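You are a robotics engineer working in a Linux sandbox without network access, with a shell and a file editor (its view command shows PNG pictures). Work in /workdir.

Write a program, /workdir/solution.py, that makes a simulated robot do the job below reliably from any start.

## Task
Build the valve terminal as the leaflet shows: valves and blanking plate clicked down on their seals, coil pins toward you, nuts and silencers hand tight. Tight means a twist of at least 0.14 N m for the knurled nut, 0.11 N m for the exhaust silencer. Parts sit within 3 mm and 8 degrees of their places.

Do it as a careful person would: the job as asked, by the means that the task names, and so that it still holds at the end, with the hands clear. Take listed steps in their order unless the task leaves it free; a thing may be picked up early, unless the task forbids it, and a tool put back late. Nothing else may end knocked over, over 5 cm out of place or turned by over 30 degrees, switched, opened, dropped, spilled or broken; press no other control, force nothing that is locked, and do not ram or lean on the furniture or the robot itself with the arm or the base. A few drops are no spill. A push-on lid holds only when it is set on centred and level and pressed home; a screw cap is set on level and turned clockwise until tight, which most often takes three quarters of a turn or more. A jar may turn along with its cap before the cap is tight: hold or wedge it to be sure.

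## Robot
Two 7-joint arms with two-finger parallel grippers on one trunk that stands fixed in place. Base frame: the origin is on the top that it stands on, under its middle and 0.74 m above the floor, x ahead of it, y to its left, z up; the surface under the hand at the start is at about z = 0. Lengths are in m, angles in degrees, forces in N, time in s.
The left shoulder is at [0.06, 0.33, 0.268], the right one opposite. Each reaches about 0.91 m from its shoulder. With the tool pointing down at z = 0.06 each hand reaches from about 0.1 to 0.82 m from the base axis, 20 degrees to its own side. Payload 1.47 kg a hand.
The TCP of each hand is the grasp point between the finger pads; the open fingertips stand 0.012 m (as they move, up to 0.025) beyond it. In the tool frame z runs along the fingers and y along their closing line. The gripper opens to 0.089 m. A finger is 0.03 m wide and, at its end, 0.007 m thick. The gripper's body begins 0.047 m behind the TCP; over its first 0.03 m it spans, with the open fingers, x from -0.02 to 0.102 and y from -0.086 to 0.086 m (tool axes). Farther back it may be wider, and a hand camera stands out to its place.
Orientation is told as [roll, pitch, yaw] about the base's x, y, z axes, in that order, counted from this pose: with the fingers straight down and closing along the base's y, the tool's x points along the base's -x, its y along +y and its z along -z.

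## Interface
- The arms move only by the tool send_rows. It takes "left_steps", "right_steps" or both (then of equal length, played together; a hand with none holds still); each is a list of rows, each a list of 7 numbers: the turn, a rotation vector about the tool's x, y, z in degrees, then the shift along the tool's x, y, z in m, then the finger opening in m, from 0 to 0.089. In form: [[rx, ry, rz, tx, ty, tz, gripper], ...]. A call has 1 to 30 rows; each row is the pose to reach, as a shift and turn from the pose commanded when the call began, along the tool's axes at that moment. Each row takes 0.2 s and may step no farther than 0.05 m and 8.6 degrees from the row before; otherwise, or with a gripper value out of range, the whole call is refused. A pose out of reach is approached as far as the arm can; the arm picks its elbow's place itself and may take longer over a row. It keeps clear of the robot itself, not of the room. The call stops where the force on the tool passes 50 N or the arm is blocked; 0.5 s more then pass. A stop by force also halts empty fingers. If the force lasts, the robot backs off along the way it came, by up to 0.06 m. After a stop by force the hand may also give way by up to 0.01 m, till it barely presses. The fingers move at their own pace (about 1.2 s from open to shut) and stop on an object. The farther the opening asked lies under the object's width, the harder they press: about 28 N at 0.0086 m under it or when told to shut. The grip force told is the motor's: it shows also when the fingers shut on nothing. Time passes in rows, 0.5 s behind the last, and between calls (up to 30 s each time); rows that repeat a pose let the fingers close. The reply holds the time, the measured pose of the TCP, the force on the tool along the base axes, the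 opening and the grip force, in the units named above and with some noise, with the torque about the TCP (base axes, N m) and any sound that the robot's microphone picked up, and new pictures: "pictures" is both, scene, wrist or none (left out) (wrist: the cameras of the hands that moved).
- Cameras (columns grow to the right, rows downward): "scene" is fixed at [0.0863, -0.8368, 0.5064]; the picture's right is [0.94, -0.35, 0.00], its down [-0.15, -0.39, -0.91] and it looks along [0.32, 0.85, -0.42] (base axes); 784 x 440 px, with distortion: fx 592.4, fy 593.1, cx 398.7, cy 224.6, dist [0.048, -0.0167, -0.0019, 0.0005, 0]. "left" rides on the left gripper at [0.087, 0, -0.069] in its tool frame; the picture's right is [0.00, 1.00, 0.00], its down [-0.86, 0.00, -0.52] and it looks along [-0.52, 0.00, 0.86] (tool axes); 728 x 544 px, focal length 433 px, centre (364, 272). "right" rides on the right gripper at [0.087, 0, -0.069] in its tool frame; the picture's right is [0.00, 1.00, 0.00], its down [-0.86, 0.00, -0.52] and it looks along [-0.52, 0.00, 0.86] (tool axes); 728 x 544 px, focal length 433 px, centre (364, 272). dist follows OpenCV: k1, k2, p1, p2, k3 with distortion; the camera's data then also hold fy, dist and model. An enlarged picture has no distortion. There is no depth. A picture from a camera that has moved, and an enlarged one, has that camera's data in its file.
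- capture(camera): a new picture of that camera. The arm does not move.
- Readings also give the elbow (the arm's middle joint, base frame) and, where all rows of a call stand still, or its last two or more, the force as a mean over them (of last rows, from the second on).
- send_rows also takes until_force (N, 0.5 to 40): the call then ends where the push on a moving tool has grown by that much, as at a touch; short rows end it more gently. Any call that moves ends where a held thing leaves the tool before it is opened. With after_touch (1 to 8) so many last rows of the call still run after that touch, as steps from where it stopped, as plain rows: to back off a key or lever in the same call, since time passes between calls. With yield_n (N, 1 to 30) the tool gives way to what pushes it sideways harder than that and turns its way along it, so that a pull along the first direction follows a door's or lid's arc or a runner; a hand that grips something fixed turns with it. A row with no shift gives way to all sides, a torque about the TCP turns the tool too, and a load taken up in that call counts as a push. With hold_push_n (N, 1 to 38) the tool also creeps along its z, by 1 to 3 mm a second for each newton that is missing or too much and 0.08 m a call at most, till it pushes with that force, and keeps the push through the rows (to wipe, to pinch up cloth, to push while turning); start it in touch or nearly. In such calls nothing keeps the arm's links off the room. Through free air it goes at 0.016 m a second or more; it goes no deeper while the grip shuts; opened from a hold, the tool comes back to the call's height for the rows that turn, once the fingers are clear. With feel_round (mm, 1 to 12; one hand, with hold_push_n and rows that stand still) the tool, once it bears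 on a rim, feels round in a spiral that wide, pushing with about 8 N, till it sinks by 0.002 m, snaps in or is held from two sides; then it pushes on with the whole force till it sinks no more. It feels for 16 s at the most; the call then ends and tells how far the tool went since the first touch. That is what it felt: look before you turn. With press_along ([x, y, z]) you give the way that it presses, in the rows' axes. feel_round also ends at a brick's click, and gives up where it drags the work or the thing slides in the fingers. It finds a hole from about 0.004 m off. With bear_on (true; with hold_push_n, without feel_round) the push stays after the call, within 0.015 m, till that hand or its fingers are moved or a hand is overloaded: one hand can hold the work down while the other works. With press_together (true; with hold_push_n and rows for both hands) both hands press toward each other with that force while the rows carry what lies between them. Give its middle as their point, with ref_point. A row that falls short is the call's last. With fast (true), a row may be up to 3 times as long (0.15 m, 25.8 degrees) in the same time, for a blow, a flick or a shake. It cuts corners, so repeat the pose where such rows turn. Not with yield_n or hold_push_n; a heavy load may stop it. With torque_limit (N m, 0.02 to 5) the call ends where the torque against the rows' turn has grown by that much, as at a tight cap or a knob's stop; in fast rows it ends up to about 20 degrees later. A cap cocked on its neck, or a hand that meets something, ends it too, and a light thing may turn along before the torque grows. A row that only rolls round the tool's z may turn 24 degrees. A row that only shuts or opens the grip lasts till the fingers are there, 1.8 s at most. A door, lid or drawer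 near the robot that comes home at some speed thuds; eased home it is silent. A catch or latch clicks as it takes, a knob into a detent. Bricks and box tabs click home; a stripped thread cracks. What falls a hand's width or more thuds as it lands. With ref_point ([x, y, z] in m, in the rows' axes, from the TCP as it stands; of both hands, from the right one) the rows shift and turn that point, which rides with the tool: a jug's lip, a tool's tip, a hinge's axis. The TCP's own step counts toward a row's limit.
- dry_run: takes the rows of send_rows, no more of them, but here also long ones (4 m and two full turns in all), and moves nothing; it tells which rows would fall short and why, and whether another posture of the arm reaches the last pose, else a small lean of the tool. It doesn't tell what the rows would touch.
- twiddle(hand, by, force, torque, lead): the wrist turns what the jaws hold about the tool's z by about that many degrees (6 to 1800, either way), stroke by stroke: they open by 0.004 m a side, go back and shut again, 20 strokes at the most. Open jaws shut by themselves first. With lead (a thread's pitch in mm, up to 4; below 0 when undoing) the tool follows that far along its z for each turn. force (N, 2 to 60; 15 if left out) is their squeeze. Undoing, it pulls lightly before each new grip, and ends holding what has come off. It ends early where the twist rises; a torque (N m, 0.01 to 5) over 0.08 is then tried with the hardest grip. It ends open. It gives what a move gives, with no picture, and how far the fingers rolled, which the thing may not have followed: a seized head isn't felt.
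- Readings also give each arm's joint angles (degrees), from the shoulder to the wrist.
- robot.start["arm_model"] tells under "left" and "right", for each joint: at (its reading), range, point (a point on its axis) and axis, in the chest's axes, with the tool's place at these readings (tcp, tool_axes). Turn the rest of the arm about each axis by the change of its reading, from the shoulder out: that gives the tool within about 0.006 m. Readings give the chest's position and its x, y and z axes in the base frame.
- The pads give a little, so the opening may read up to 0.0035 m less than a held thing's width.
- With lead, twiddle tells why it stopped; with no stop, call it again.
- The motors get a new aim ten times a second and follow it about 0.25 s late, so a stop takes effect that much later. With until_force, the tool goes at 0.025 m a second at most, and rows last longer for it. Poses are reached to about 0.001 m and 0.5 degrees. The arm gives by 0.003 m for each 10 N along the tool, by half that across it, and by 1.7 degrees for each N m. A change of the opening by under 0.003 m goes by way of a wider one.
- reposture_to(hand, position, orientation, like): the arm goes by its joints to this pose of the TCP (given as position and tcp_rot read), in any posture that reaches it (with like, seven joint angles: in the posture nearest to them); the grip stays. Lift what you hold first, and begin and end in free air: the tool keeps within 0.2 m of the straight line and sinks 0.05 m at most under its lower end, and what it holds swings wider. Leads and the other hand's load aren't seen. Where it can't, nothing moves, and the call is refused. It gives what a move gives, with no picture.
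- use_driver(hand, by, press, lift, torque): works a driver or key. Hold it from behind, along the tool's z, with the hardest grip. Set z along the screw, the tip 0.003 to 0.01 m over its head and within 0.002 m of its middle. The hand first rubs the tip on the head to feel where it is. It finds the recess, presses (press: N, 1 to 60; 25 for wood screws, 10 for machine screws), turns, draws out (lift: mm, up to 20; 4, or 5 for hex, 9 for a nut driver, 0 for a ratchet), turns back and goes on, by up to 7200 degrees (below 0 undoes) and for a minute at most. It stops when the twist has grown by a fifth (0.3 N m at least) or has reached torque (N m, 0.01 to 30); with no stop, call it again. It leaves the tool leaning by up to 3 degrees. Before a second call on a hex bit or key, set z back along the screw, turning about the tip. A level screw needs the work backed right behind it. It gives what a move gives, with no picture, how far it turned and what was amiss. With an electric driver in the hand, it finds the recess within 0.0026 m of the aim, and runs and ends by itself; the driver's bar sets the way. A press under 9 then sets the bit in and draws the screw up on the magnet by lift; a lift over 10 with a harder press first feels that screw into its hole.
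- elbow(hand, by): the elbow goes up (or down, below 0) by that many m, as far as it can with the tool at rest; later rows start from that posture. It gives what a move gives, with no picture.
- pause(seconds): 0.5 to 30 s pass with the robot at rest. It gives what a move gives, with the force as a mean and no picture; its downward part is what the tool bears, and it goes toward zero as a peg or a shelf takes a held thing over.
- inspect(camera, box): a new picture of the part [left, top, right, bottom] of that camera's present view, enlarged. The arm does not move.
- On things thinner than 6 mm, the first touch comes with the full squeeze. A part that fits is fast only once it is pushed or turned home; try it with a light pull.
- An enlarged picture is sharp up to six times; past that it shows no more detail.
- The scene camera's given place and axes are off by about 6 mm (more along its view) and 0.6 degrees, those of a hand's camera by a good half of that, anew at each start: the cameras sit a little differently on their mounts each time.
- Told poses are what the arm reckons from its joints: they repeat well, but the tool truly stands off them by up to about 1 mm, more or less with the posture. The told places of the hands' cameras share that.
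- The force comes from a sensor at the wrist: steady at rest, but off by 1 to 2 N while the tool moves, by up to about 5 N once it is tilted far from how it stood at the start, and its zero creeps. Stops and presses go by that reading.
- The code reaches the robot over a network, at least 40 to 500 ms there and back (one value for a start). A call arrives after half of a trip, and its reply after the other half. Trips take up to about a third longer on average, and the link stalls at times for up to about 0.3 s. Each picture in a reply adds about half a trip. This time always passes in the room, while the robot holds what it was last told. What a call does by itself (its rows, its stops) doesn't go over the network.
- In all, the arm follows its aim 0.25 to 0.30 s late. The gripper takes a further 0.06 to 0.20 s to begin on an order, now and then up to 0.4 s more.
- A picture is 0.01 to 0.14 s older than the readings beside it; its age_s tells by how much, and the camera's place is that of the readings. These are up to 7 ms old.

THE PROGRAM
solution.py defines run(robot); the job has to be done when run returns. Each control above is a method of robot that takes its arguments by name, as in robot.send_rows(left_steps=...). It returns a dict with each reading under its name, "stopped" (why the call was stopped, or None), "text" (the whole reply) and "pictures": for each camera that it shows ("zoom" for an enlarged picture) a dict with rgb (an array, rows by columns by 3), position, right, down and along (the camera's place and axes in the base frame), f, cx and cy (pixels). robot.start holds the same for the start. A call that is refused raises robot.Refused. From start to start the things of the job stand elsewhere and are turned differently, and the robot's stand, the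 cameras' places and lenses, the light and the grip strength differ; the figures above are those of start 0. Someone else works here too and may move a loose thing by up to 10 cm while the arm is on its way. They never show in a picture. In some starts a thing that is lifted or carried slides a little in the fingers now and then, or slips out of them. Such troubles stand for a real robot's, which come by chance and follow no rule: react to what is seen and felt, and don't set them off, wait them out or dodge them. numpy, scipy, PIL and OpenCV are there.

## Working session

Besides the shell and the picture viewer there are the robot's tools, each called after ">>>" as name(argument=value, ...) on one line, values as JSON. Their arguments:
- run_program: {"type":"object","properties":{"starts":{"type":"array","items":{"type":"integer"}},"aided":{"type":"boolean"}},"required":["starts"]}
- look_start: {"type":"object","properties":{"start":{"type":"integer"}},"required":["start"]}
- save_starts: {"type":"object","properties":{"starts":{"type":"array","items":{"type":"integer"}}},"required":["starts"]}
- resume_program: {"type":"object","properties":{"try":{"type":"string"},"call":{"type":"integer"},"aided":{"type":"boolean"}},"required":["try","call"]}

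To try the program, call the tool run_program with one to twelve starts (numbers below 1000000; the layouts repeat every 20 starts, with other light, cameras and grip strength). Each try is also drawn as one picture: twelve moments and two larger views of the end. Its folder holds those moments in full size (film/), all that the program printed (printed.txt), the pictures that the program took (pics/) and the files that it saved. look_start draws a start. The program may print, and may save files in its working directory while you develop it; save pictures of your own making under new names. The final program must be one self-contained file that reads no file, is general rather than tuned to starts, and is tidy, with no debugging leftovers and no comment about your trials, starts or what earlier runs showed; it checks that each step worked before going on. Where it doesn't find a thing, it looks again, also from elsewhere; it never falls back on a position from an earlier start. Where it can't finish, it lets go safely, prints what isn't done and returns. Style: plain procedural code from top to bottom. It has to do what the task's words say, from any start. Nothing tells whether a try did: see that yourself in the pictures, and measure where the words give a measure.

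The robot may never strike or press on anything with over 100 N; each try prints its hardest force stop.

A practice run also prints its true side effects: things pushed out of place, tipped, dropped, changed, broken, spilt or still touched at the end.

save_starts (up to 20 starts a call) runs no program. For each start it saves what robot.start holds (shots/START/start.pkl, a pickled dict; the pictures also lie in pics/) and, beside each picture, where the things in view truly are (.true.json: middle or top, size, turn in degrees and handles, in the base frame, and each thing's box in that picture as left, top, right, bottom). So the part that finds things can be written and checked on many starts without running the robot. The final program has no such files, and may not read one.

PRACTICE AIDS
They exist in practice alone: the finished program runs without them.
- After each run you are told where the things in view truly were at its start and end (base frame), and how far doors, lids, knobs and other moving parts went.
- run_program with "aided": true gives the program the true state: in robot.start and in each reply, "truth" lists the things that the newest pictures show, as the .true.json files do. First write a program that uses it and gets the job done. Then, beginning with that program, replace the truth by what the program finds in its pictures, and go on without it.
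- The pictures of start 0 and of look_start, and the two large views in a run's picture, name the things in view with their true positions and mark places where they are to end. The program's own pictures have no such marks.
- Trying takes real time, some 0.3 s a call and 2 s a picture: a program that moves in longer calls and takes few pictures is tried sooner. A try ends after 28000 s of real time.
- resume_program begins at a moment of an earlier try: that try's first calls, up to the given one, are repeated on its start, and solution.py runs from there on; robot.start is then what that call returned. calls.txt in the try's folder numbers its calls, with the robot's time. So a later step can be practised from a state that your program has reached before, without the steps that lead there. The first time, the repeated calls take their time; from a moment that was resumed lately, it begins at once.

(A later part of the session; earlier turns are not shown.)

>>> run_program(starts=[142,140,143,146,148,151])

```text
start 142: the program ran to its end; ended at 1349 s after 701 calls; force stops 0; side effects: none; picture: runs/036_start142/film.png
truly, at the start (base frame, m): seal plate middle [0.286, 0.198, 0.012], turned -94.0 degrees; solenoid coil middle [0.216, -0.232, 0.014], turned -42.0 degrees; seal plate middle [0.282, 0.136, 0.012], turned -94.0 degrees; solenoid coil middle [0.088, 0.077, 0.014], turned 67.0 degrees; seal plate middle [0.277, 0.074, 0.012], turned -94.0 degrees; seal plate middle [0.273, 0.012, 0.012], turned -94.0 degrees; solenoid coil middle [0.462, -0.024, 0.014], turned -139.0 degrees; seal plate middle [0.268, -0.05, 0.012], turned -94.0 degrees; solenoid coil middle [0.489, -0.309, 0.014], turned 126.0 degrees; switching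 valve middle [0.199, 0.185, 0.033], turned -122.0 degrees; knurled nut middle [0.186, 0.353, 0.006], turned -143.0 degrees; switching valve middle [0.24, 0.4, 0.033], turned 3.0 degrees; knurled nut middle [0.296, 0.367, 0.006], turned 27.0 degrees; blanking plate middle [0.44, 0.289, 0.009], turned -38.0 degrees; switching valve middle [0.438, 0.476, 0.033], turned -23.0 degrees; knurled nut middle [0.187, 0.058, 0.006], turned -45.0 degrees
truly, at the end (base frame, m): seal plate middle [0.39, -0.002, 0.032], turned -90.0 degrees; solenoid coil middle [0.397, 0.034, 0.078], turned -89.0 degrees; seal plate middle [0.39, 0.142, 0.032], turned -90.0 degrees; solenoid coil middle [0.397, 0.105, 0.078], turned -90.0 degrees; seal plate middle [0.39, 0.106, 0.032], turned -90.0 degrees; seal plate middle [0.39, 0.07, 0.032], turned -90.0 degrees; solenoid coil middle [0.396, 0.141, 0.078], turned -90.0 degrees; seal plate middle [0.39, 0.034, 0.032], turned -91.0 degrees; solenoid coil middle [0.397, -0.002, 0.078], turned -91.0 degrees; switching valve middle [0.39, 0.142, 0.068], turned -92.0 degrees; knurled nut middle [0.399, -0.002, 0.097], turned 143.0 degrees; switching valve middle [0.39, 0.106, 0.068], turned -92.0 degrees; knurled nut middle [0.4, 0.034, 0.097], turned -44.0 degrees; blanking plate middle [0.39, 0.07, 0.044], turned -90.0 degrees; switching valve middle [0.39, 0.034, 0.068], turned -92.0 degrees; knurled nut middle [0.399, 0.106, 0.097], turned -29.0 degrees
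The terminal is built.

start 140: the program ran to its end; ended at 1599 s after 732 calls; force stops 0; side effects: none; picture: runs/036_start140/film.png
truly, at the start (base frame, m): seal plate middle [0.22, 0.094, 0.012], turned -90.0 degrees; solenoid coil middle [0.407, -0.164, 0.014], turned -32.0 degrees; seal plate middle [0.22, 0.032, 0.012], turned -90.0 degrees; solenoid coil middle [0.283, -0.281, 0.014], turned 153.0 degrees; seal plate middle [0.22, -0.03, 0.012], turned -90.0 degrees; seal plate middle [0.22, -0.092, 0.012], turned -90.0 degrees; solenoid coil middle [0.099, -0.237, 0.014], turned 2.0 degrees; seal plate middle [0.22, -0.154, 0.012], turned -90.0 degrees; solenoid coil middle [0.356, -0.233, 0.014], turned 1.0 degrees; switching valve middle [0.408, 0.185, 0.033], turned 59.0 degrees; knurled nut middle [0.137, -0.051, 0.006], turned -52.0 degrees; switching valve middle [0.21, 0.366, 0.033], turned -127.0 degrees; knurled nut middle [0.129, -0.163, 0.006], turned -179.0 degrees; blanking plate middle [0.323, 0.176, 0.009], turned 35.0 degrees; switching valve middle [0.489, 0.241, 0.033], turned -108.0 degrees; knurled nut middle [0.456, 0.106, 0.006], turned 89.0 degrees
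truly, at the end (base frame, m): seal plate middle [0.34, -0.102, 0.032], turned -91.0 degrees; solenoid coil middle [0.346, 0.041, 0.078], turned -89.0 degrees; solenoid coil middle [0.347, -0.067, 0.078], turned -91.0 degrees; solenoid coil middle [0.347, -0.102, 0.078], turned -90.0 degrees; solenoid coil middle [0.345, 0.007, 0.079], turned -88.0 degrees; switching valve middle [0.34, 0.042, 0.068], turned -92.0 degrees; knurled nut middle [0.348, 0.006, 0.098], turned 4.0 degrees; switching valve middle [0.34, 0.006, 0.068], turned -92.0 degrees; knurled nut middle [0.349, -0.066, 0.097], turned -170.0 degrees; blanking plate middle [0.34, -0.03, 0.044], turned 90.0 degrees; switching valve middle [0.34, -0.066, 0.068], turned -92.0 degrees; knurled nut middle [0.349, 0.042, 0.097], turned 73.0 degrees; switching valve middle [0.34, -0.102, 0.068], turned -92.0 degrees; knurled nut middle [0.349, -0.102, 0.097], turned -165.0 degrees; exhaust silencer middle [0.34, 0.092, 0.046], turned 54.0 degrees; exhaust silencer middle [0.34, -0.152, 0.046], turned -75.0 degrees
The terminal is built.

start 143: the program ran to its end; ended at 1406 s after 707 calls; force stops 0; side effects: none; picture: runs/036_start143/film.png
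truly, at the start (base frame, m): seal plate middle [0.293, 0.12, 0.012], turned -85.0 degrees; solenoid coil middle [0.439, -0.119, 0.014], turned -21.0 degrees; seal plate middle [0.298, 0.058, 0.012], turned -85.0 degrees; solenoid coil middle [0.586, -0.293, 0.014], turned 155.0 degrees; seal plate middle [0.304, -0.004, 0.012], turned -85.0 degrees; seal plate middle [0.309, -0.066, 0.012], turned -85.0 degrees; solenoid coil middle [0.299, -0.283, 0.014], turned 104.0 degrees; seal plate middle [0.314, -0.127, 0.012], turned -85.0 degrees; solenoid coil middle [0.485, -0.058, 0.014], turned -175.0 degrees; switching valve middle [0.394, 0.256, 0.033], turned 155.0 degrees; knurled nut middle [0.394, 0.314, 0.006], turned -39.0 degrees; switching valve middle [0.467, 0.26, 0.033], turned 112.0 degrees; knurled nut middle [0.495, 0.084, 0.006], turned 88.0 degrees; blanking plate middle [0.331, 0.337, 0.009], turned -63.0 degrees; switching valve middle [0.528, 0.328, 0.033], turned -169.0 degrees; knurled nut middle [0.238, 0.084, 0.006], turned 166.0 degrees
truly, at the end (base frame, m): seal plate middle [0.39, -0.052, 0.032], turned -90.0 degrees; solenoid coil middle [0.396, 0.056, 0.078], turned -89.0 degrees; solenoid coil middle [0.395, -0.052, 0.078], turned -93.0 degrees; solenoid coil middle [0.395, -0.015, 0.078], turned -90.0 degrees; solenoid coil middle [0.397, 0.092, 0.078], turned -89.0 degrees; switching valve middle [0.39, 0.092, 0.068], turned -92.0 degrees; knurled nut middle [0.399, -0.051, 0.097], turned -101.0 degrees; switching valve middle [0.39, 0.056, 0.068], turned -92.0 degrees; knurled nut middle [0.399, 0.092, 0.097], turned 64.0 degrees; blanking plate middle [0.39, 0.02, 0.044], turned -90.0 degrees; switching valve middle [0.39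, -0.016, 0.068], turned -92.0 degrees; knurled nut middle [0.399, -0.016, 0.097], turned 152.0 degrees; switching valve middle [0.39, -0.051, 0.068], turned -92.0 degrees; knurled nut middle [0.399, 0.056, 0.097], turned 104.0 degrees; exhaust silencer middle [0.39, -0.102, 0.046], turned 68.0 degrees; exhaust silencer middle [0.39, 0.142, 0.046], turned 75.0 degrees
The terminal is built.

start 146: the program ran to its end; ended at 1580 s after 805 calls; force stops 0; side effects: none; picture: runs/036_start146/film.png
truly, at the start (base frame, m): seal plate middle [0.28, 0.138, 0.012], turned -87.0 degrees; solenoid coil middle [0.345, -0.176, 0.014], turned 172.0 degrees; seal plate middle [0.283, 0.076, 0.012], turned -87.0 degrees; solenoid coil middle [0.352, -0.293, 0.014], turned -68.0 degrees; seal plate middle [0.287, 0.015, 0.012], turned -87.0 degrees; seal plate middle [0.29, -0.047, 0.012], turned -87.0 degrees; solenoid coil middle [0.275, -0.237, 0.014], turned 103.0 degrees; seal plate middle [0.294, -0.109, 0.012], turned -87.0 degrees; solenoid coil middle [0.474, -0.123, 0.014], turned 39.0 degrees; switching valve middle [0.381, 0.146, 0.033], turned -44.0 degrees; knurled nut middle [0.357, 0.09, 0.006], turned 178.0 degrees; knurled nut middle [0.509, -0.253, 0.006], turned -96.0 degrees; blanking plate middle [0.562, 0.197, 0.009], turned -26.0 degrees; switching valve middle [0.455, 0.148, 0.033], turned -144.0 degrees; knurled nut middle [0.496, -0.048, 0.006], turned 36.0 degrees; switching valve middle [0.451, -0.015, 0.033], turned 1.0 degrees
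truly, at the end (base frame, m): seal plate middle [0.39, -0.151, 0.032], turned -90.0 degrees; solenoid coil middle [0.396, -0.044, 0.078], turned -91.0 degrees; seal plate middle [0.39, -0.115, 0.032], turned -90.0 degrees; solenoid coil middle [0.397, -0.152, 0.078], turned -92.0 degrees; seal plate middle [0.39, -0.008, 0.032], turned -90.0 degrees; seal plate middle [0.39, -0.044, 0.032], turned -90.0 degrees; solenoid coil middle [0.397, -0.116, 0.078], turned -89.0 degrees; solenoid coil middle [0.395, -0.008, 0.078], turned -91.0 degrees; switching valve middle [0.39, -0.008, 0.068], turned -92.0 degrees; knurled nut middle [0.399, -0.044, 0.097], turned 167.0 degrees; switching valve middle [0.39, -0.044, 0.068], turned -92.0 degrees; knurled nut middle [0.4, -0.116, 0.097], turned -93.0 degrees; blanking plate middle [0.39, -0.08, 0.044], turned -90.0 degrees; switching valve middle [0.39, -0.116, 0.068], turned -92.0 degrees; knurled nut middle [0.399, -0.008, 0.097], turned 48.0 degrees; switching valve middle [0.39, -0.152, 0.068], turned -92.0 degrees
The terminal is built.

start 148: the program ran to its end; ended at 1401 s after 743 calls; force stops 0; side effects: none; picture: runs/036_start148/film.png
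truly, at the start (base frame, m): seal plate middle [0.242, 0.097, 0.012], turned -85.0 degrees; solenoid coil middle [0.31, -0.314, 0.014], turned 64.0 degrees; seal plate middle [0.247, 0.035, 0.012], turned -85.0 degrees; solenoid coil middle [0.35, -0.218, 0.014], turned 16.0 degrees; seal plate middle [0.253, -0.027, 0.012], turned -85.0 degrees; seal plate middle [0.258, -0.088, 0.012], turned -85.0 degrees; solenoid coil middle [0.192, -0.122, 0.014], turned 7.0 degrees; seal plate middle [0.264, -0.15, 0.012], turned -85.0 degrees; solenoid coil middle [0.48, -0.115, 0.014], turned -45.0 degrees; knurled nut middle [0.276, 0.25, 0.006], turned -67.0 degrees; switching valve middle [0.424, 0.284, 0.033], turned 111.0 degrees; knurled nut middle [0.349, 0.193, 0.006], turned 38.0 degrees; blanking plate middle [0.339, 0.272, 0.009], turned -85.0 degrees; knurled nut middle [0.464, -0.006, 0.006], turned 158.0 degrees; switching valve middle [0.35, 0.417, 0.033], turned 49.0 degrees; knurled nut middle [0.529, -0.383, 0.006], turned -127.0 degrees
truly, at the end (base frame, m): seal plate middle [0.389, 0.092, 0.032], turned -91.0 degrees; solenoid coil middle [0.397, -0.052, 0.078], turned -90.0 degrees; seal plate middle [0.39, 0.056, 0.032], turned -90.0 degrees; solenoid coil middle [0.397, -0.016, 0.078], turned -90.0 degrees; seal plate middle [0.39, 0.02, 0.032], turned -90.0 degrees; seal plate middle [0.39, -0.016, 0.032], turned -90.0 degrees; solenoid coil middle [0.396, 0.056, 0.078], turned -91.0 degrees; seal plate middle [0.39, -0.052, 0.032], turned -90.0 degrees; solenoid coil middle [0.397, 0.092, 0.078], turned -91.0 degrees; switching valve middle [0.39, 0.092, 0.068], turned -92.0 degrees; knurled nut middle [0.399, -0.016, 0.097], turned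 -79.0 degrees; switching valve middle [0.39, 0.056, 0.068], turned -92.0 degrees; knurled nut middle [0.4, 0.092, 0.097], turned 18.0 degrees; blanking plate middle [0.39, 0.02, 0.044], turned -90.0 degrees; switching valve middle [0.39, -0.016, 0.068], turned -92.0 degrees; knurled nut middle [0.399, 0.056, 0.097], turned -104.0 degrees
The terminal is built.

start 151: the program ran to its end; ended at 1478 s after 652 calls; force stops 0; side effects: none; picture: runs/036_start151/film.png
truly, at the start (base frame, m): seal plate middle [0.275, 0.216, 0.012], turned -90.0 degrees; solenoid coil middle [0.342, -0.161, 0.014], turned -173.0 degrees; seal plate middle [0.274, 0.154, 0.012], turned -90.0 degrees; solenoid coil middle [0.463, -0.009, 0.014], turned 134.0 degrees; seal plate middle [0.274, 0.092, 0.012], turned -90.0 degrees; seal plate middle [0.274, 0.03, 0.012], turned -90.0 degrees; solenoid coil middle [0.204, -0.069, 0.014], turned 148.0 degrees; seal plate middle [0.273, -0.032, 0.012], turned -90.0 degrees; solenoid coil middle [0.529, -0.22, 0.014], turned 43.0 degrees; switching valve middle [0.483, 0.212, 0.033], turned 73.0 degrees; knurled nut middle [0.328, 0.158, 0.006], turned 67.0 degrees; blanking plate middle [0.471, 0.121, 0.009], turned 171.0 degrees; knurled nut middle [0.254, -0.101, 0.006], turned 114.0 degrees; switching valve middle [0.47, 0.506, 0.033], turned -26.0 degrees; knurled nut middle [0.444, 0.303, 0.006], turned -135.0 degrees; exhaust silencer middle [0.505, 0.058, 0.026], turned 36.0 degrees
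truly, at the end (base frame, m): seal plate middle [0.39, 0.192, 0.032], turned -91.0 degrees; solenoid coil middle [0.396, 0.084, 0.078], turned -89.0 degrees; seal plate middle [0.39, 0.156, 0.032], turned -91.0 degrees; solenoid coil middle [0.396, 0.192, 0.078], turned -90.0 degrees; seal plate middle [0.39, 0.12, 0.032], turned -91.0 degrees; seal plate middle [0.39, 0.084, 0.032], turned -91.0 degrees; solenoid coil middle [0.396, 0.157, 0.078], turned -91.0 degrees; seal plate middle [0.39, 0.048, 0.032], turned -90.0 degrees; solenoid coil middle [0.397, 0.048, 0.078], turned -90.0 degrees; switching valve middle [0.39, 0.192, 0.068], turned -92.0 degrees; knurled nut middle [0.399, 0.084, 0.097], turned 18.0 degrees; switching valve middle [0.39, 0.156, 0.068], turned -91.0 degrees; knurled nut middle [0.399, 0.192, 0.097], turned -43.0 degrees; blanking plate middle [0.39, 0.12, 0.044], turned 90.0 degrees; switching valve middle [0.39, 0.084, 0.068], turned -92.0 degrees; knurled nut middle [0.399, 0.048, 0.097], turned 124.0 degrees
The terminal is built.
```

View /workdir/runs/036_start140/film.png

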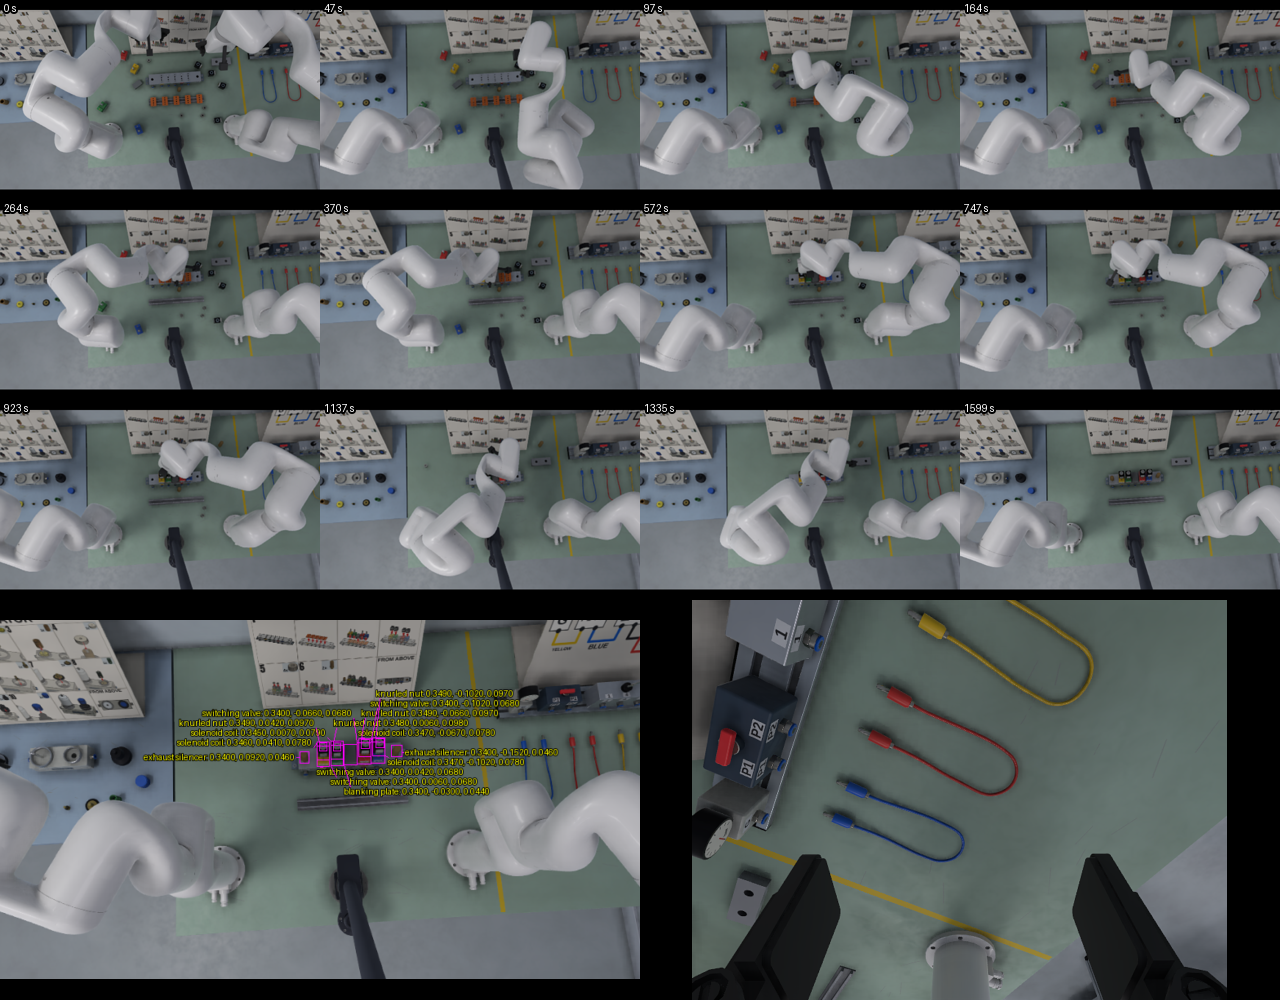

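```bash
cd /workdir; ls runs/036_start140; ls runs/036_start140/film; tail -5 runs/036_start140/calls.txt; for r in runs/036_*; do echo $r $(grep -c twiddle $r/calls.txt) $(ls $r/pics/*.png | wc -l); done; cat my/m.py
```

```text
calls.txt
film
film.png
pics
printed.txt
solution.py
00_0s.png
01_47s.png
02_97s.png
03_164s.png
04_264s.png
05_370s.png
06_572s.png
07_747s.png
08_923s.png
09_1137s.png
10_1335s.png
11_1599s.png
728 1586.8 s send_rows
729 1587.2 s capture
730 1590.4 s send_rows
731 1590.7 s capture
732 1598.8 s send_rows
runs/036_start140 8 170
runs/036_start142 6 168
runs/036_start143 6 173
runs/036_start146 6 199
runs/036_start148 6 185
runs/036_start151 6 153
import sys,cv2,glob,numpy as np
ims=[];d=None
for a in sys.argv[1:]:
    if not a.isdigit(): d=a;continue
    f=glob.glob(f'/workdir/runs/{d}/pics/{int(a):03d}_*.png')[0]
    im=(255*(cv2.imread(f)/255)**.75).astype(np.uint8);cv2.putText(im,d+' '+a,(4,18),0,.7,(0,255,255),2);ims.append(im)
cols=min(len(ims),3 if len(ims)!=4 else 2);ims+=[ims[0]*0]*(-len(ims)%cols)
im=np.vstack([np.hstack(ims[i:i+cols]) for i in range(0,len(ims),cols)])
cv2.imwrite('/workdir/my/t.png',cv2.resize(im,None,fx=.7,fy=.7,interpolation=cv2.INTER_AREA) if cols==3 else im)
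```

```bash
cd /workdir && ls runs/036_start140/pics | tail -4; last(){ ls runs/$1/pics/*.png | tail -1 | sed 's/.*\/0*\([0-9]*\)_.*/\1/'; }; A=""; for r in 036_start140 036_start142 036_start143 036_start146 036_start148 036_start151; do n=$(last $r); A="$A $r $((n-2))"; done; echo $A; python3 my/m.py $A; cp my/t.png my/t_a.png; n=$(last 036_start140); python3 my/m.py 036_start140 $((n-5)) $((n-4)) $((n-3)) $((n-2)) $((n-1)) $n; grep -n twiddle runs/036_start140/calls.txt
```

```text
792_right.json
792_right.png
794_right.json
794_right.png
036_start140 792 036_start142 756 036_start143 764 036_start146 864 036_start148 799 036_start151 709
428:428 824.4 s twiddle
483:483 961.1 s twiddle
572:572 1183.3 s twiddle
626:626 1335.4 s twiddle
631:631 1356.3 s twiddle
669:669 1457.0 s twiddle
710:710 1548.0 s twiddle
715:715 1566.8 s twiddleTraceback (most recent call last):
  File "/workdir/my/m.py", line 5, in <module>
    f=glob.glob(f'/workdir/runs/{d}/pics/{int(a):03d}_*.png')[0]
      ~~~~~~~~~~~~~~~~~~~~~~~~~~~~~~~~~~~~~~~~~~~~~~~~~~~~~~~^^^
IndexError: list index out of range
```

View /workdir/my/t_a.png

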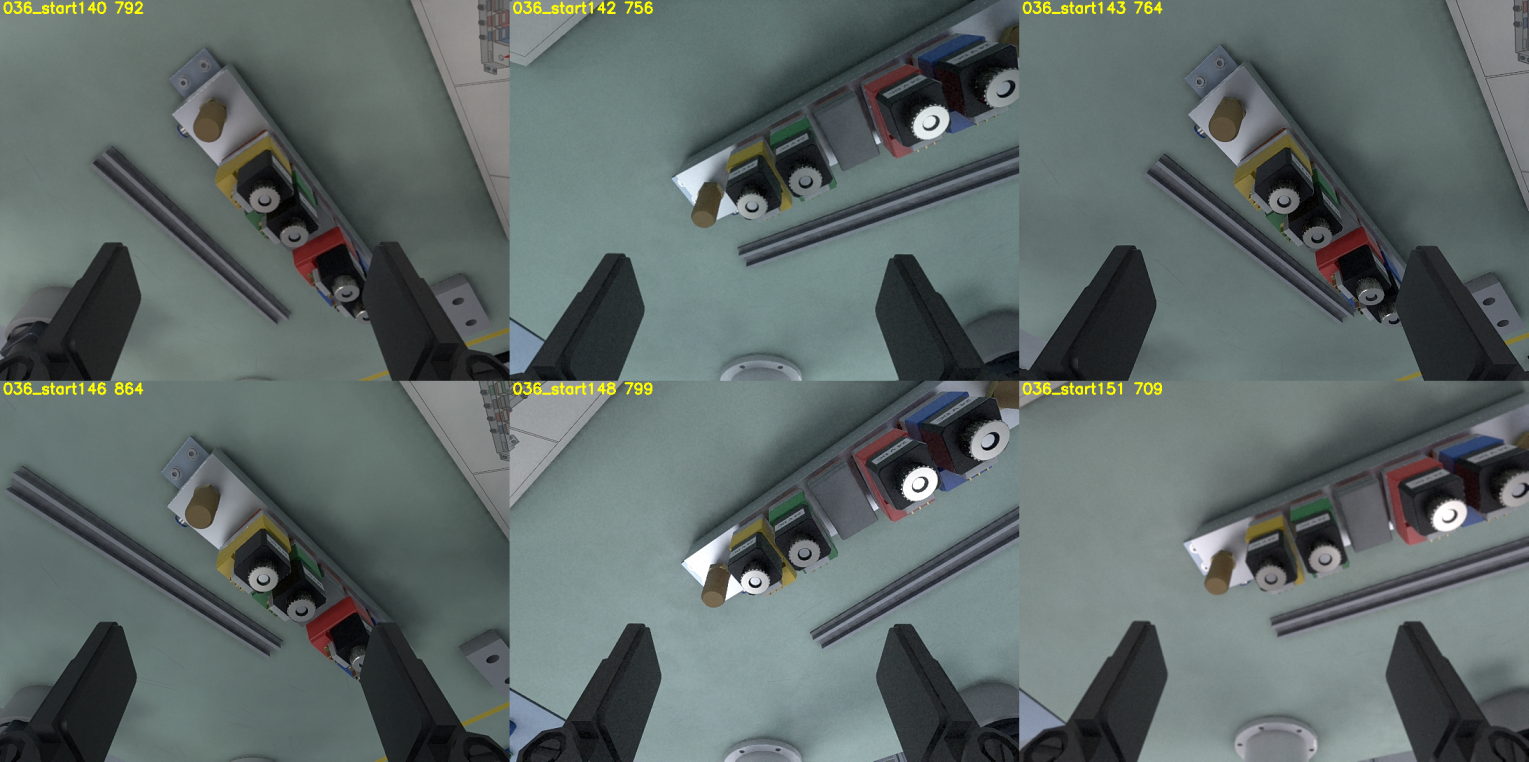

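View /workdir/my/t.png

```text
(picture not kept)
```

```bash
cd /workdir && N=$(ls runs/036_start140/pics/*.png | tail -6 | sed 's/.*\/0*\([0-9]*\)_.*/\1/'); python3 my/m.py 036_start140 $N; sed -n 430,486p runs/036_start140/calls.txt | awk '{printf "%s:%s:%s ", $1,$2,$4}'; echo; sed -n 486,575p runs/036_start140/calls.txt | awk '{printf "%s:%s:%s ", $1,$2,$4}'
```

```text
430:827.1:send_rows 431:828.5:send_rows 432:828.8:capture 433:831.1:dry_run 434:833.5:send_rows 435:833.8:capture 436:838.1:send_rows 437:840.0:send_rows 438:840.3:capture 439:842.4:send_rows 440:844.2:send_rows 441:847.1:send_rows 442:847.5:capture 443:849.5:send_rows 444:849.8:capture 445:851.2:send_rows 446:851.5:capture 447:854.1:send_rows 448:860.4:send_rows 449:863.9:send_rows 450:865.9:send_rows 451:868.7:send_rows 452:872.0:send_rows 453:873.6:send_rows 454:876.5:send_rows 455:879.7:send_rows 456:881.1:send_rows 457:884.0:send_rows 458:887.3:send_rows 459:888.9:send_rows 460:891.7:send_rows 461:895.0:send_rows 462:896.6:send_rows 463:899.9:send_rows 464:903.1:send_rows 465:904.8:send_rows 466:907.6:send_rows 467:910.8:send_rows 468:912.5:send_rows 469:915.3:send_rows 470:918.5:send_rows 471:920.2:send_rows 472:923.0:send_rows 473:926.3:send_rows 474:927.7:send_rows 475:930.9:send_rows 476:934.2:send_rows 477:935.9:send_rows 478:938.7:send_rows 479:942.0:send_rows 480:943.6:send_rows 481:946.2:send_rows 482:949.0:send_rows 483:961.1:twiddle 484:962.3:send_rows 485:963.8:send_rows 486:965.2:send_rows 
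486:965.2:send_rows 487:965.5:capture 488:972.1:send_rows 489:972.5:dry_run 490:978.8:send_rows 491:979.1:capture 492:983.4:send_rows 493:985.3:send_rows 494:985.6:capture 495:987.6:send_rows 496:990.2:send_rows 497:996.0:send_rows 498:996.4:capture 499:998.3:send_rows 500:998.6:capture 501:1002.2:send_rows 502:1003.8:send_rows 503:1005.3:send_rows 504:1006.7:send_rows 505:1008.3:dry_run 506:1012.0:send_rows 507:1012.7:dry_run 508:1013.3:dry_run 509:1019.8:send_rows 510:1020.1:capture 511:1024.4:send_rows 512:1026.2:send_rows 513:1026.5:capture 514:1028.5:send_rows 515:1030.5:send_rows 516:1035.2:send_rows 517:1035.5:capture 518:1037.3:send_rows 519:1037.7:capture 520:1041.2:send_rows 521:1042.6:send_rows 522:1044.0:send_rows 523:1045.5:send_rows 524:1047.0:dry_run 525:1050.4:send_rows 526:1050.7:capture 527:1055.0:send_rows 528:1057.1:send_rows 529:1057.4:capture 530:1059.4:send_rows 531:1061.2:send_rows 532:1064.6:send_rows 533:1064.8:capture 534:1066.8:send_rows 535:1067.1:capture 536:1069.8:send_rows 537:1076.0:send_rows 538:1079.4:send_rows 539:1081.6:send_rows 540:1084.4:send_rows 541:1087.7:send_rows 542:1089.4:send_rows 543:1092.6:send_rows 544:1095.9:send_rows 545:1097.3:send_rows 546:1100.2:send_rows 547:1103.8:send_rows 548:1105.2:send_rows 549:1108.5:send_rows 550:1111.7:send_rows 551:1113.3:send_rows 552:1116.2:send_rows 553:1120.0:send_rows 554:1122.2:send_rows 555:1125.5:send_rows 556:1128.8:send_rows 557:1130.5:send_rows 558:1133.3:send_rows 559:1136.5:send_rows 560:1138.2:send_rows 561:1141.0:send_rows 562:1144.4:send_rows 563:1146.1:send_rows 564:1149.4:send_rows 565:1152.6:send_rows 566:1154.2:send_rows 567:1157.9:send_rows 568:1161.5:send_rows 569:1163.7:send_rows 570:1167.0:send_rows 571:1169.0:send_rows 572:1183.3:twiddle 573:1184.6:send_rows 574:1186.0:send_rows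 575:1187.5:send_rows 
```

View /workdir/my/t.png

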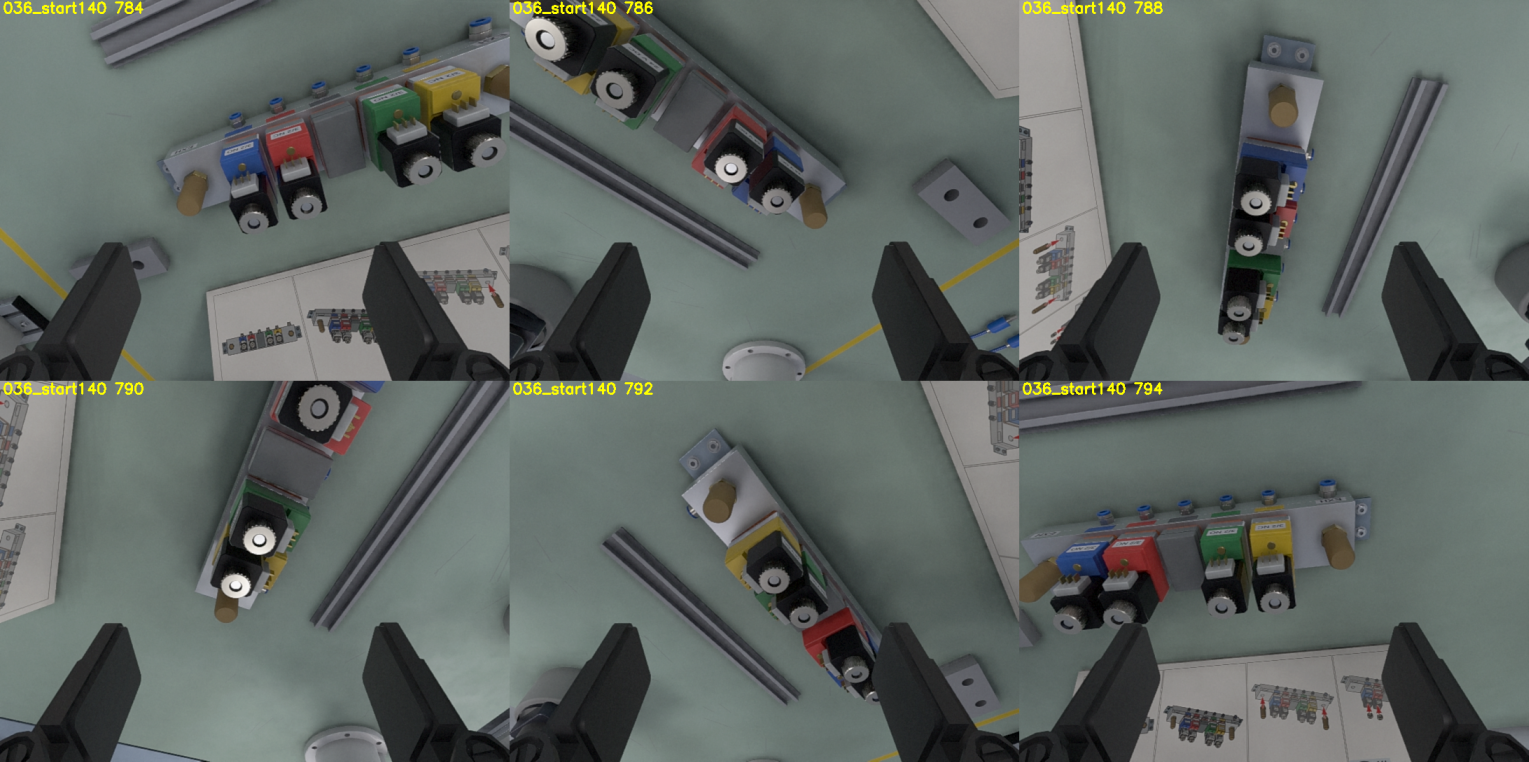

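>>> run_program(starts=[153,154,155,156,157,159])

```text
start 153: the program ran to its end; ended at 1385 s after 724 calls; force stops 1, the hardest at 53 N; side effects: none; picture: runs/037_start153/film.png
truly, at the start (base frame, m): seal plate middle [0.27, 0.044, 0.012], turned -90.0 degrees; solenoid coil middle [0.201, -0.26, 0.014], turned -155.0 degrees; seal plate middle [0.27, -0.018, 0.012], turned -90.0 degrees; solenoid coil middle [0.262, -0.378, 0.014], turned 129.0 degrees; seal plate middle [0.27, -0.08, 0.012], turned -90.0 degrees; seal plate middle [0.27, -0.142, 0.012], turned -90.0 degrees; solenoid coil middle [0.401, -0.317, 0.014], turned 126.0 degrees; seal plate middle [0.27, -0.204, 0.012], turned -90.0 degrees; solenoid coil middle [0.331, -0.308, 0.014], turned -113.0 degrees; switching valve middle [0.142, -0.073, 0.033], turned -90.0 degrees; knurled nut middle [0.33, -0.04, 0.006], turned 107.0 degrees; switching valve middle [0.464, -0.009, 0.033], turned 103.0 degrees; knurled nut middle [0.533, 0.163, 0.006], turned -111.0 degrees; blanking plate middle [0.283, 0.155, 0.009], turned -143.0 degrees; switching valve middle [0.191, 0.103, 0.033], turned 104.0 degrees; knurled nut middle [0.489, 0.203, 0.006], turned -44.0 degrees
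truly, at the end (base frame, m): seal plate middle [0.39, -0.151, 0.032], turned -90.0 degrees; solenoid coil middle [0.397, -0.152, 0.078], turned -89.0 degrees; solenoid coil middle [0.397, -0.116, 0.078], turned -90.0 degrees; seal plate middle [0.39, -0.08, 0.032], turned -91.0 degrees; solenoid coil middle [0.397, -0.044, 0.078], turned -90.0 degrees; seal plate middle [0.39, -0.116, 0.032], turned -90.0 degrees; solenoid coil middle [0.397, -0.008, 0.079], turned -90.0 degrees; switching valve middle [0.39, -0.008, 0.068], turned -92.0 degrees; knurled nut middle [0.399, -0.008, 0.098], turned -28.0 degrees; switching valve middle [0.39, -0.044, 0.068], turned -92.0 degrees; knurled nut middle [0.399, -0.116, 0.097], turned -153.0 degrees; blanking plate middle [0.39, -0.08, 0.044], turned -90.0 degrees; switching valve middle [0.39, -0.116, 0.068], turned -92.0 degrees; knurled nut middle [0.4, -0.152, 0.097], turned -143.0 degrees; switching valve middle [0.391, -0.152, 0.068], turned -92.0 degrees; knurled nut middle [0.399, -0.044, 0.097], turned -156.0 degrees
The terminal is built.

start 154: the program ran to its end; ended at 1434 s after 702 calls; force stops 0; side effects: none; picture: runs/037_start154/film.png
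truly, at the start (base frame, m): seal plate middle [0.24, 0.275, 0.012], turned -93.0 degrees; solenoid coil middle [0.305, -0.266, 0.014], turned 62.0 degrees; seal plate middle [0.237, 0.213, 0.012], turned -93.0 degrees; solenoid coil middle [0.333, -0.115, 0.014], turned 156.0 degrees; seal plate middle [0.234, 0.151, 0.012], turned -93.0 degrees; seal plate middle [0.231, 0.089, 0.012], turned -93.0 degrees; solenoid coil middle [0.271, -0.068, 0.014], turned -73.0 degrees; seal plate middle [0.228, 0.027, 0.012], turned -93.0 degrees; solenoid coil middle [0.399, -0.021, 0.014], turned -142.0 degrees; switching valve middle [0.182, 0.351, 0.033], turned 133.0 degrees; knurled nut middle [0.448, 0.402, 0.006], turned -162.0 degrees; switching valve middle [0.38, 0.377, 0.033], turned 35.0 degrees; knurled nut middle [0.296, 0.365, 0.006], turned -9.0 degrees; blanking plate middle [0.165, 0.242, 0.009], turned 139.0 degrees; switching valve middle [0.411, 0.303, 0.033], turned 105.0 degrees; switching valve middle [0.299, 0.434, 0.033], turned -106.0 degrees
truly, at the end (base frame, m): solenoid coil middle [0.346, 0.047, 0.078], turned -92.0 degrees; seal plate middle [0.34, 0.192, 0.032], turned -89.0 degrees; solenoid coil middle [0.347, 0.084, 0.078], turned -90.0 degrees; solenoid coil middle [0.347, 0.155, 0.078], turned -89.0 degrees; solenoid coil middle [0.347, 0.191, 0.078], turned -91.0 degrees; switching valve middle [0.34, 0.192, 0.068], turned -92.0 degrees; knurled nut middle [0.349, 0.156, 0.097], turned 136.0 degrees; switching valve middle [0.34, 0.156, 0.068], turned -92.0 degrees; knurled nut middle [0.349, 0.192, 0.097], turned -64.0 degrees; blanking plate middle [0.34, 0.12, 0.044], turned -90.0 degrees; switching valve middle [0.34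, 0.084, 0.068], turned -92.0 degrees; knurled nut middle [0.349, 0.048, 0.097], turned -114.0 degrees; switching valve middle [0.34, 0.048, 0.068], turned -92.0 degrees; knurled nut middle [0.349, 0.084, 0.097], turned 13.0 degrees; exhaust silencer middle [0.34, -0.002, 0.046], turned 153.0 degrees; exhaust silencer middle [0.34, 0.242, 0.046], turned -113.0 degrees
The terminal is built.

start 155: the program ran to its end; ended at 1511 s after 768 calls; force stops 0; side effects: none; picture: runs/037_start155/film.png
truly, at the start (base frame, m): seal plate middle [0.221, 0.042, 0.012], turned -94.0 degrees; solenoid coil middle [0.325, -0.437, 0.014], turned -18.0 degrees; seal plate middle [0.217, -0.02, 0.012], turned -94.0 degrees; solenoid coil middle [0.144, -0.28, 0.014], turned -50.0 degrees; seal plate middle [0.212, -0.081, 0.012], turned -94.0 degrees; seal plate middle [0.207, -0.143, 0.012], turned -94.0 degrees; solenoid coil middle [0.189, -0.363, 0.014], turned 134.0 degrees; seal plate middle [0.203, -0.205, 0.012], turned -94.0 degrees; solenoid coil middle [0.422, -0.184, 0.014], turned -14.0 degrees; switching valve middle [0.378, 0.118, 0.033], turned 23.0 degrees; knurled nut middle [0.275, -0.116, 0.006], turned -161.0 degrees; switching valve middle [0.179, 0.218, 0.033], turned 67.0 degrees; knurled nut middle [0.248, 0.135, 0.006], turned -55.0 degrees; blanking plate middle [0.456, 0.263, 0.009], turned -92.0 degrees; switching valve middle [0.139, -0.023, 0.033], turned 178.0 degrees; knurled nut middle [0.406, -0.049, 0.006], turned 166.0 degrees
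truly, at the end (base frame, m): seal plate middle [0.34, -0.116, 0.032], turned -90.0 degrees; solenoid coil middle [0.346, -0.152, 0.078], turned -89.0 degrees; seal plate middle [0.34, -0.008, 0.032], turned -90.0 degrees; solenoid coil middle [0.346, -0.044, 0.078], turned -90.0 degrees; seal plate middle [0.34, -0.044, 0.032], turned -90.0 degrees; seal plate middle [0.34, -0.08, 0.032], turned -90.0 degrees; solenoid coil middle [0.346, -0.116, 0.078], turned -92.0 degrees; seal plate middle [0.34, -0.152, 0.032], turned -89.0 degrees; solenoid coil middle [0.346, -0.008, 0.078], turned -90.0 degrees; switching valve middle [0.34, -0.008, 0.068], turned -92.0 degrees; knurled nut middle [0.349, -0.044, 0.097], turned 176.0 degrees; switching valve middle [0.34, -0.044, 0.068], turned -92.0 degrees; knurled nut middle [0.35, -0.116, 0.097], turned -107.0 degrees; blanking plate middle [0.34, -0.08, 0.044], turned -90.0 degrees; switching valve middle [0.34, -0.116, 0.068], turned -92.0 degrees; knurled nut middle [0.349, -0.008, 0.097], turned -15.0 degrees
The terminal is built.

start 156: the program ran to its end; ended at 1369 s after 646 calls; force stops 0; side effects: none; picture: runs/037_start156/film.png
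truly, at the start (base frame, m): seal plate middle [0.272, 0.029, 0.012], turned -93.0 degrees; solenoid coil middle [0.172, -0.094, 0.014], turned 1.0 degrees; seal plate middle [0.268, -0.032, 0.012], turned -93.0 degrees; solenoid coil middle [0.334, -0.433, 0.014], turned -140.0 degrees; seal plate middle [0.264, -0.094, 0.012], turned -93.0 degrees; seal plate middle [0.261, -0.156, 0.012], turned -93.0 degrees; solenoid coil middle [0.335, -0.111, 0.014], turned -177.0 degrees; seal plate middle [0.257, -0.218, 0.012], turned -93.0 degrees; solenoid coil middle [0.376, -0.348, 0.014], turned 142.0 degrees; switching valve middle [0.144, 0.051, 0.033], turned -12.0 degrees; knurled nut middle [0.393, -0.274, 0.006], turned 47.0 degrees; switching valve middle [0.508, 0.229, 0.033], turned -107.0 degrees; knurled nut middle [0.505, -0.17, 0.006], turned -174.0 degrees; blanking plate middle [0.407, 0.148, 0.009], turned -138.0 degrees; switching valve middle [0.312, 0.115, 0.033], turned 170.0 degrees; knurled nut middle [0.203, -0.194, 0.006], turned -129.0 degrees
truly, at the end (base frame, m): seal plate middle [0.39, -0.008, 0.032], turned -90.0 degrees; solenoid coil middle [0.396, -0.044, 0.078], turned -89.0 degrees; solenoid coil middle [0.396, -0.152, 0.078], turned -88.0 degrees; solenoid coil middle [0.396, -0.008, 0.078], turned -89.0 degrees; seal plate middle [0.39, -0.152, 0.032], turned -90.0 degrees; solenoid coil middle [0.396, -0.116, 0.078], turned -88.0 degrees; switching valve middle [0.39, -0.008, 0.068], turned -92.0 degrees; knurled nut middle [0.399, -0.117, 0.097], turned 52.0 degrees; switching valve middle [0.39, -0.044, 0.068], turned -91.0 degrees; knurled nut middle [0.399, -0.044, 0.097], turned -162.0 degrees; blanking plate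 middle [0.39, -0.08, 0.044], turned -89.0 degrees; switching valve middle [0.39, -0.116, 0.068], turned -91.0 degrees; knurled nut middle [0.399, -0.152, 0.097], turned -112.0 degrees; switching valve middle [0.39, -0.152, 0.068], turned -91.0 degrees; knurled nut middle [0.399, -0.008, 0.097], turned -180.0 degrees; exhaust silencer middle [0.39, 0.042, 0.046], turned 120.0 degrees
The terminal is built.

start 157: the program ran to its end; ended at 1265 s after 685 calls; force stops 0; side effects: none; picture: runs/037_start157/film.png
truly, at the start (base frame, m): seal plate middle [0.335, 0.408, 0.012], turned -104.0 degrees; solenoid coil middle [0.299, 0.069, 0.014], turned 12.0 degrees; seal plate middle [0.32, 0.347, 0.012], turned -104.0 degrees; solenoid coil middle [0.13, -0.062, 0.014], turned -8.0 degrees; seal plate middle [0.306, 0.287, 0.012], turned -104.0 degrees; seal plate middle [0.291, 0.227, 0.012], turned -104.0 degrees; solenoid coil middle [0.23, -0.055, 0.014], turned -27.0 degrees; seal plate middle [0.276, 0.167, 0.012], turned -104.0 degrees; solenoid coil middle [0.362, 0.017, 0.014], turned -66.0 degrees; switching valve middle [0.439, 0.439, 0.033], turned 0.0 degrees; knurled nut middle [0.235, 0.503, 0.006], turned 124.0 degrees; switching valve middle [0.624, 0.495, 0.033], turned -22.0 degrees; knurled nut middle [0.473, 0.061, 0.006], turned 27.0 degrees; blanking plate middle [0.463, 0.539, 0.009], turned -58.0 degrees; switching valve middle [0.177, 0.433, 0.033], turned -29.0 degrees; knurled nut middle [0.465, 0.217, 0.006], turned 14.0 degrees
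truly, at the end (base frame, m): seal plate middle [0.39, 0.148, 0.032], turned 90.0 degrees; solenoid coil middle [0.396, 0.292, 0.078], turned -89.0 degrees; solenoid coil middle [0.396, 0.147, 0.078], turned -90.0 degrees; seal plate middle [0.39, 0.256, 0.032], turned -90.0 degrees; solenoid coil middle [0.395, 0.183, 0.078], turned -91.0 degrees; solenoid coil middle [0.396, 0.256, 0.078], turned -89.0 degrees; switching valve middle [0.39, 0.292, 0.068], turned -92.0 degrees; knurled nut middle [0.399, 0.148, 0.097], turned 45.0 degrees; switching valve middle [0.39, 0.256, 0.068], turned -92.0 degrees; knurled nut middle [0.399, 0.256, 0.097], turned 43.0 degrees; blanking plate middle [0.39, 0.22, 0.044], turned -90.0 degrees; switching valve middle [0.39, 0.184, 0.068], turned -92.0 degrees; knurled nut middle [0.399, 0.292, 0.097], turned 77.0 degrees; switching valve middle [0.39, 0.148, 0.068], turned -92.0 degrees; knurled nut middle [0.399, 0.184, 0.097], turned 105.0 degrees; exhaust silencer middle [0.39, 0.342, 0.046], turned -105.0 degrees
The terminal is built.

start 159: the program ran to its end; ended at 1785 s after 819 calls; force stops 0; side effects: none; picture: runs/037_start159/film.png
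truly, at the start (base frame, m): seal plate middle [0.287, 0.019, 0.012], turned -93.0 degrees; solenoid coil middle [0.25, -0.342, 0.014], turned -128.0 degrees; seal plate middle [0.284, -0.043, 0.012], turned -93.0 degrees; solenoid coil middle [0.207, -0.084, 0.014], turned 68.0 degrees; seal plate middle [0.282, -0.105, 0.012], turned -93.0 degrees; seal plate middle [0.279, -0.167, 0.012], turned -93.0 degrees; solenoid coil middle [0.346, -0.25, 0.014], turned 76.0 degrees; seal plate middle [0.276, -0.229, 0.012], turned -93.0 degrees; solenoid coil middle [0.174, -0.151, 0.014], turned 35.0 degrees; switching valve middle [0.215, 0.074, 0.033], turned -178.0 degrees; knurled nut middle [0.209, 0.003, 0.006], turned -57.0 degrees; knurled nut middle [0.547, 0.204, 0.006], turned 52.0 degrees; blanking plate middle [0.28, 0.158, 0.009], turned 54.0 degrees; switching valve middle [0.446, 0.103, 0.033], turned 68.0 degrees; knurled nut middle [0.581, -0.32, 0.006], turned -112.0 degrees; switching valve middle [0.376, 0.13, 0.033], turned -9.0 degrees
truly, at the end (base frame, m): seal plate middle [0.39, -0.008, 0.032], turned -91.0 degrees; solenoid coil middle [0.397, -0.116, 0.078], turned -89.0 degrees; solenoid coil middle [0.397, -0.008, 0.078], turned -90.0 degrees; seal plate middle [0.39, -0.116, 0.032], turned -90.0 degrees; solenoid coil middle [0.396, -0.044, 0.078], turned -91.0 degrees; seal plate middle [0.39, -0.152, 0.032], turned -90.0 degrees; solenoid coil middle [0.396, -0.152, 0.078], turned -90.0 degrees; switching valve middle [0.39, -0.008, 0.068], turned -92.0 degrees; knurled nut middle [0.399, -0.008, 0.097], turned -53.0 degrees; switching valve middle [0.39, -0.044, 0.068], turned -92.0 degrees; knurled nut middle [0.399, -0.152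, 0.097], turned -1.0 degrees; blanking plate middle [0.39, -0.08, 0.044], turned 90.0 degrees; switching valve middle [0.391, -0.116, 0.068], turned -92.0 degrees; knurled nut middle [0.4, -0.116, 0.097], turned -14.0 degrees; switching valve middle [0.39, -0.152, 0.068], turned -92.0 degrees; knurled nut middle [0.399, -0.044, 0.097], turned -30.0 degrees
The terminal is built.
```

```bash
cd /workdir; pick(){ ls runs/$1/pics/*.png | tail -$2 | head -1 | sed 's/.*\/0*\([0-9]*\)_.*/\1/'; }; A="";B=""; for r in 037_start153 037_start154 037_start155 037_start156 037_start157 037_start159; do A="$A $r $(pick $r 1)"; B="$B $r $(pick $r 6)"; done; python3 my/m.py $A; cp my/t.png my/t_a.png; python3 my/m.py $B; cp my/t.png my/t_b.png; B="";for r in 036_start140 036_start142 036_start143 036_start146 036_start148 036_start151; do B="$B $r $(pick $r 6)"; done; python3 my/m.py $B; for r in runs/037_*; do echo $r $(grep -c twiddle $r/calls.txt) $(ls $r/pics/*.png | wc -l); done; cat runs/037_start153/printed.txt; awk '{print $4}' runs/037_start153/calls.txt | sort | uniq -c; grep -v -E 's (send_rows|capture|dry_run|twiddle)$' runs/037_start153/calls.txt | head
```

```text
runs/037_start153 6 173
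runs/037_start154 6 160
runs/037_start155 7 183
runs/037_start156 7 151
runs/037_start157 6 170
runs/037_start159 6 204
The terminal is built.
    170 capture
     24 dry_run
      5 reposture_to
    519 send_rows
      6 twiddle
4 8.6 s reposture_to
214 318.8 s reposture_to
262 397.4 s reposture_to
328 511.0 s reposture_to
482 843.8 s reposture_to
```

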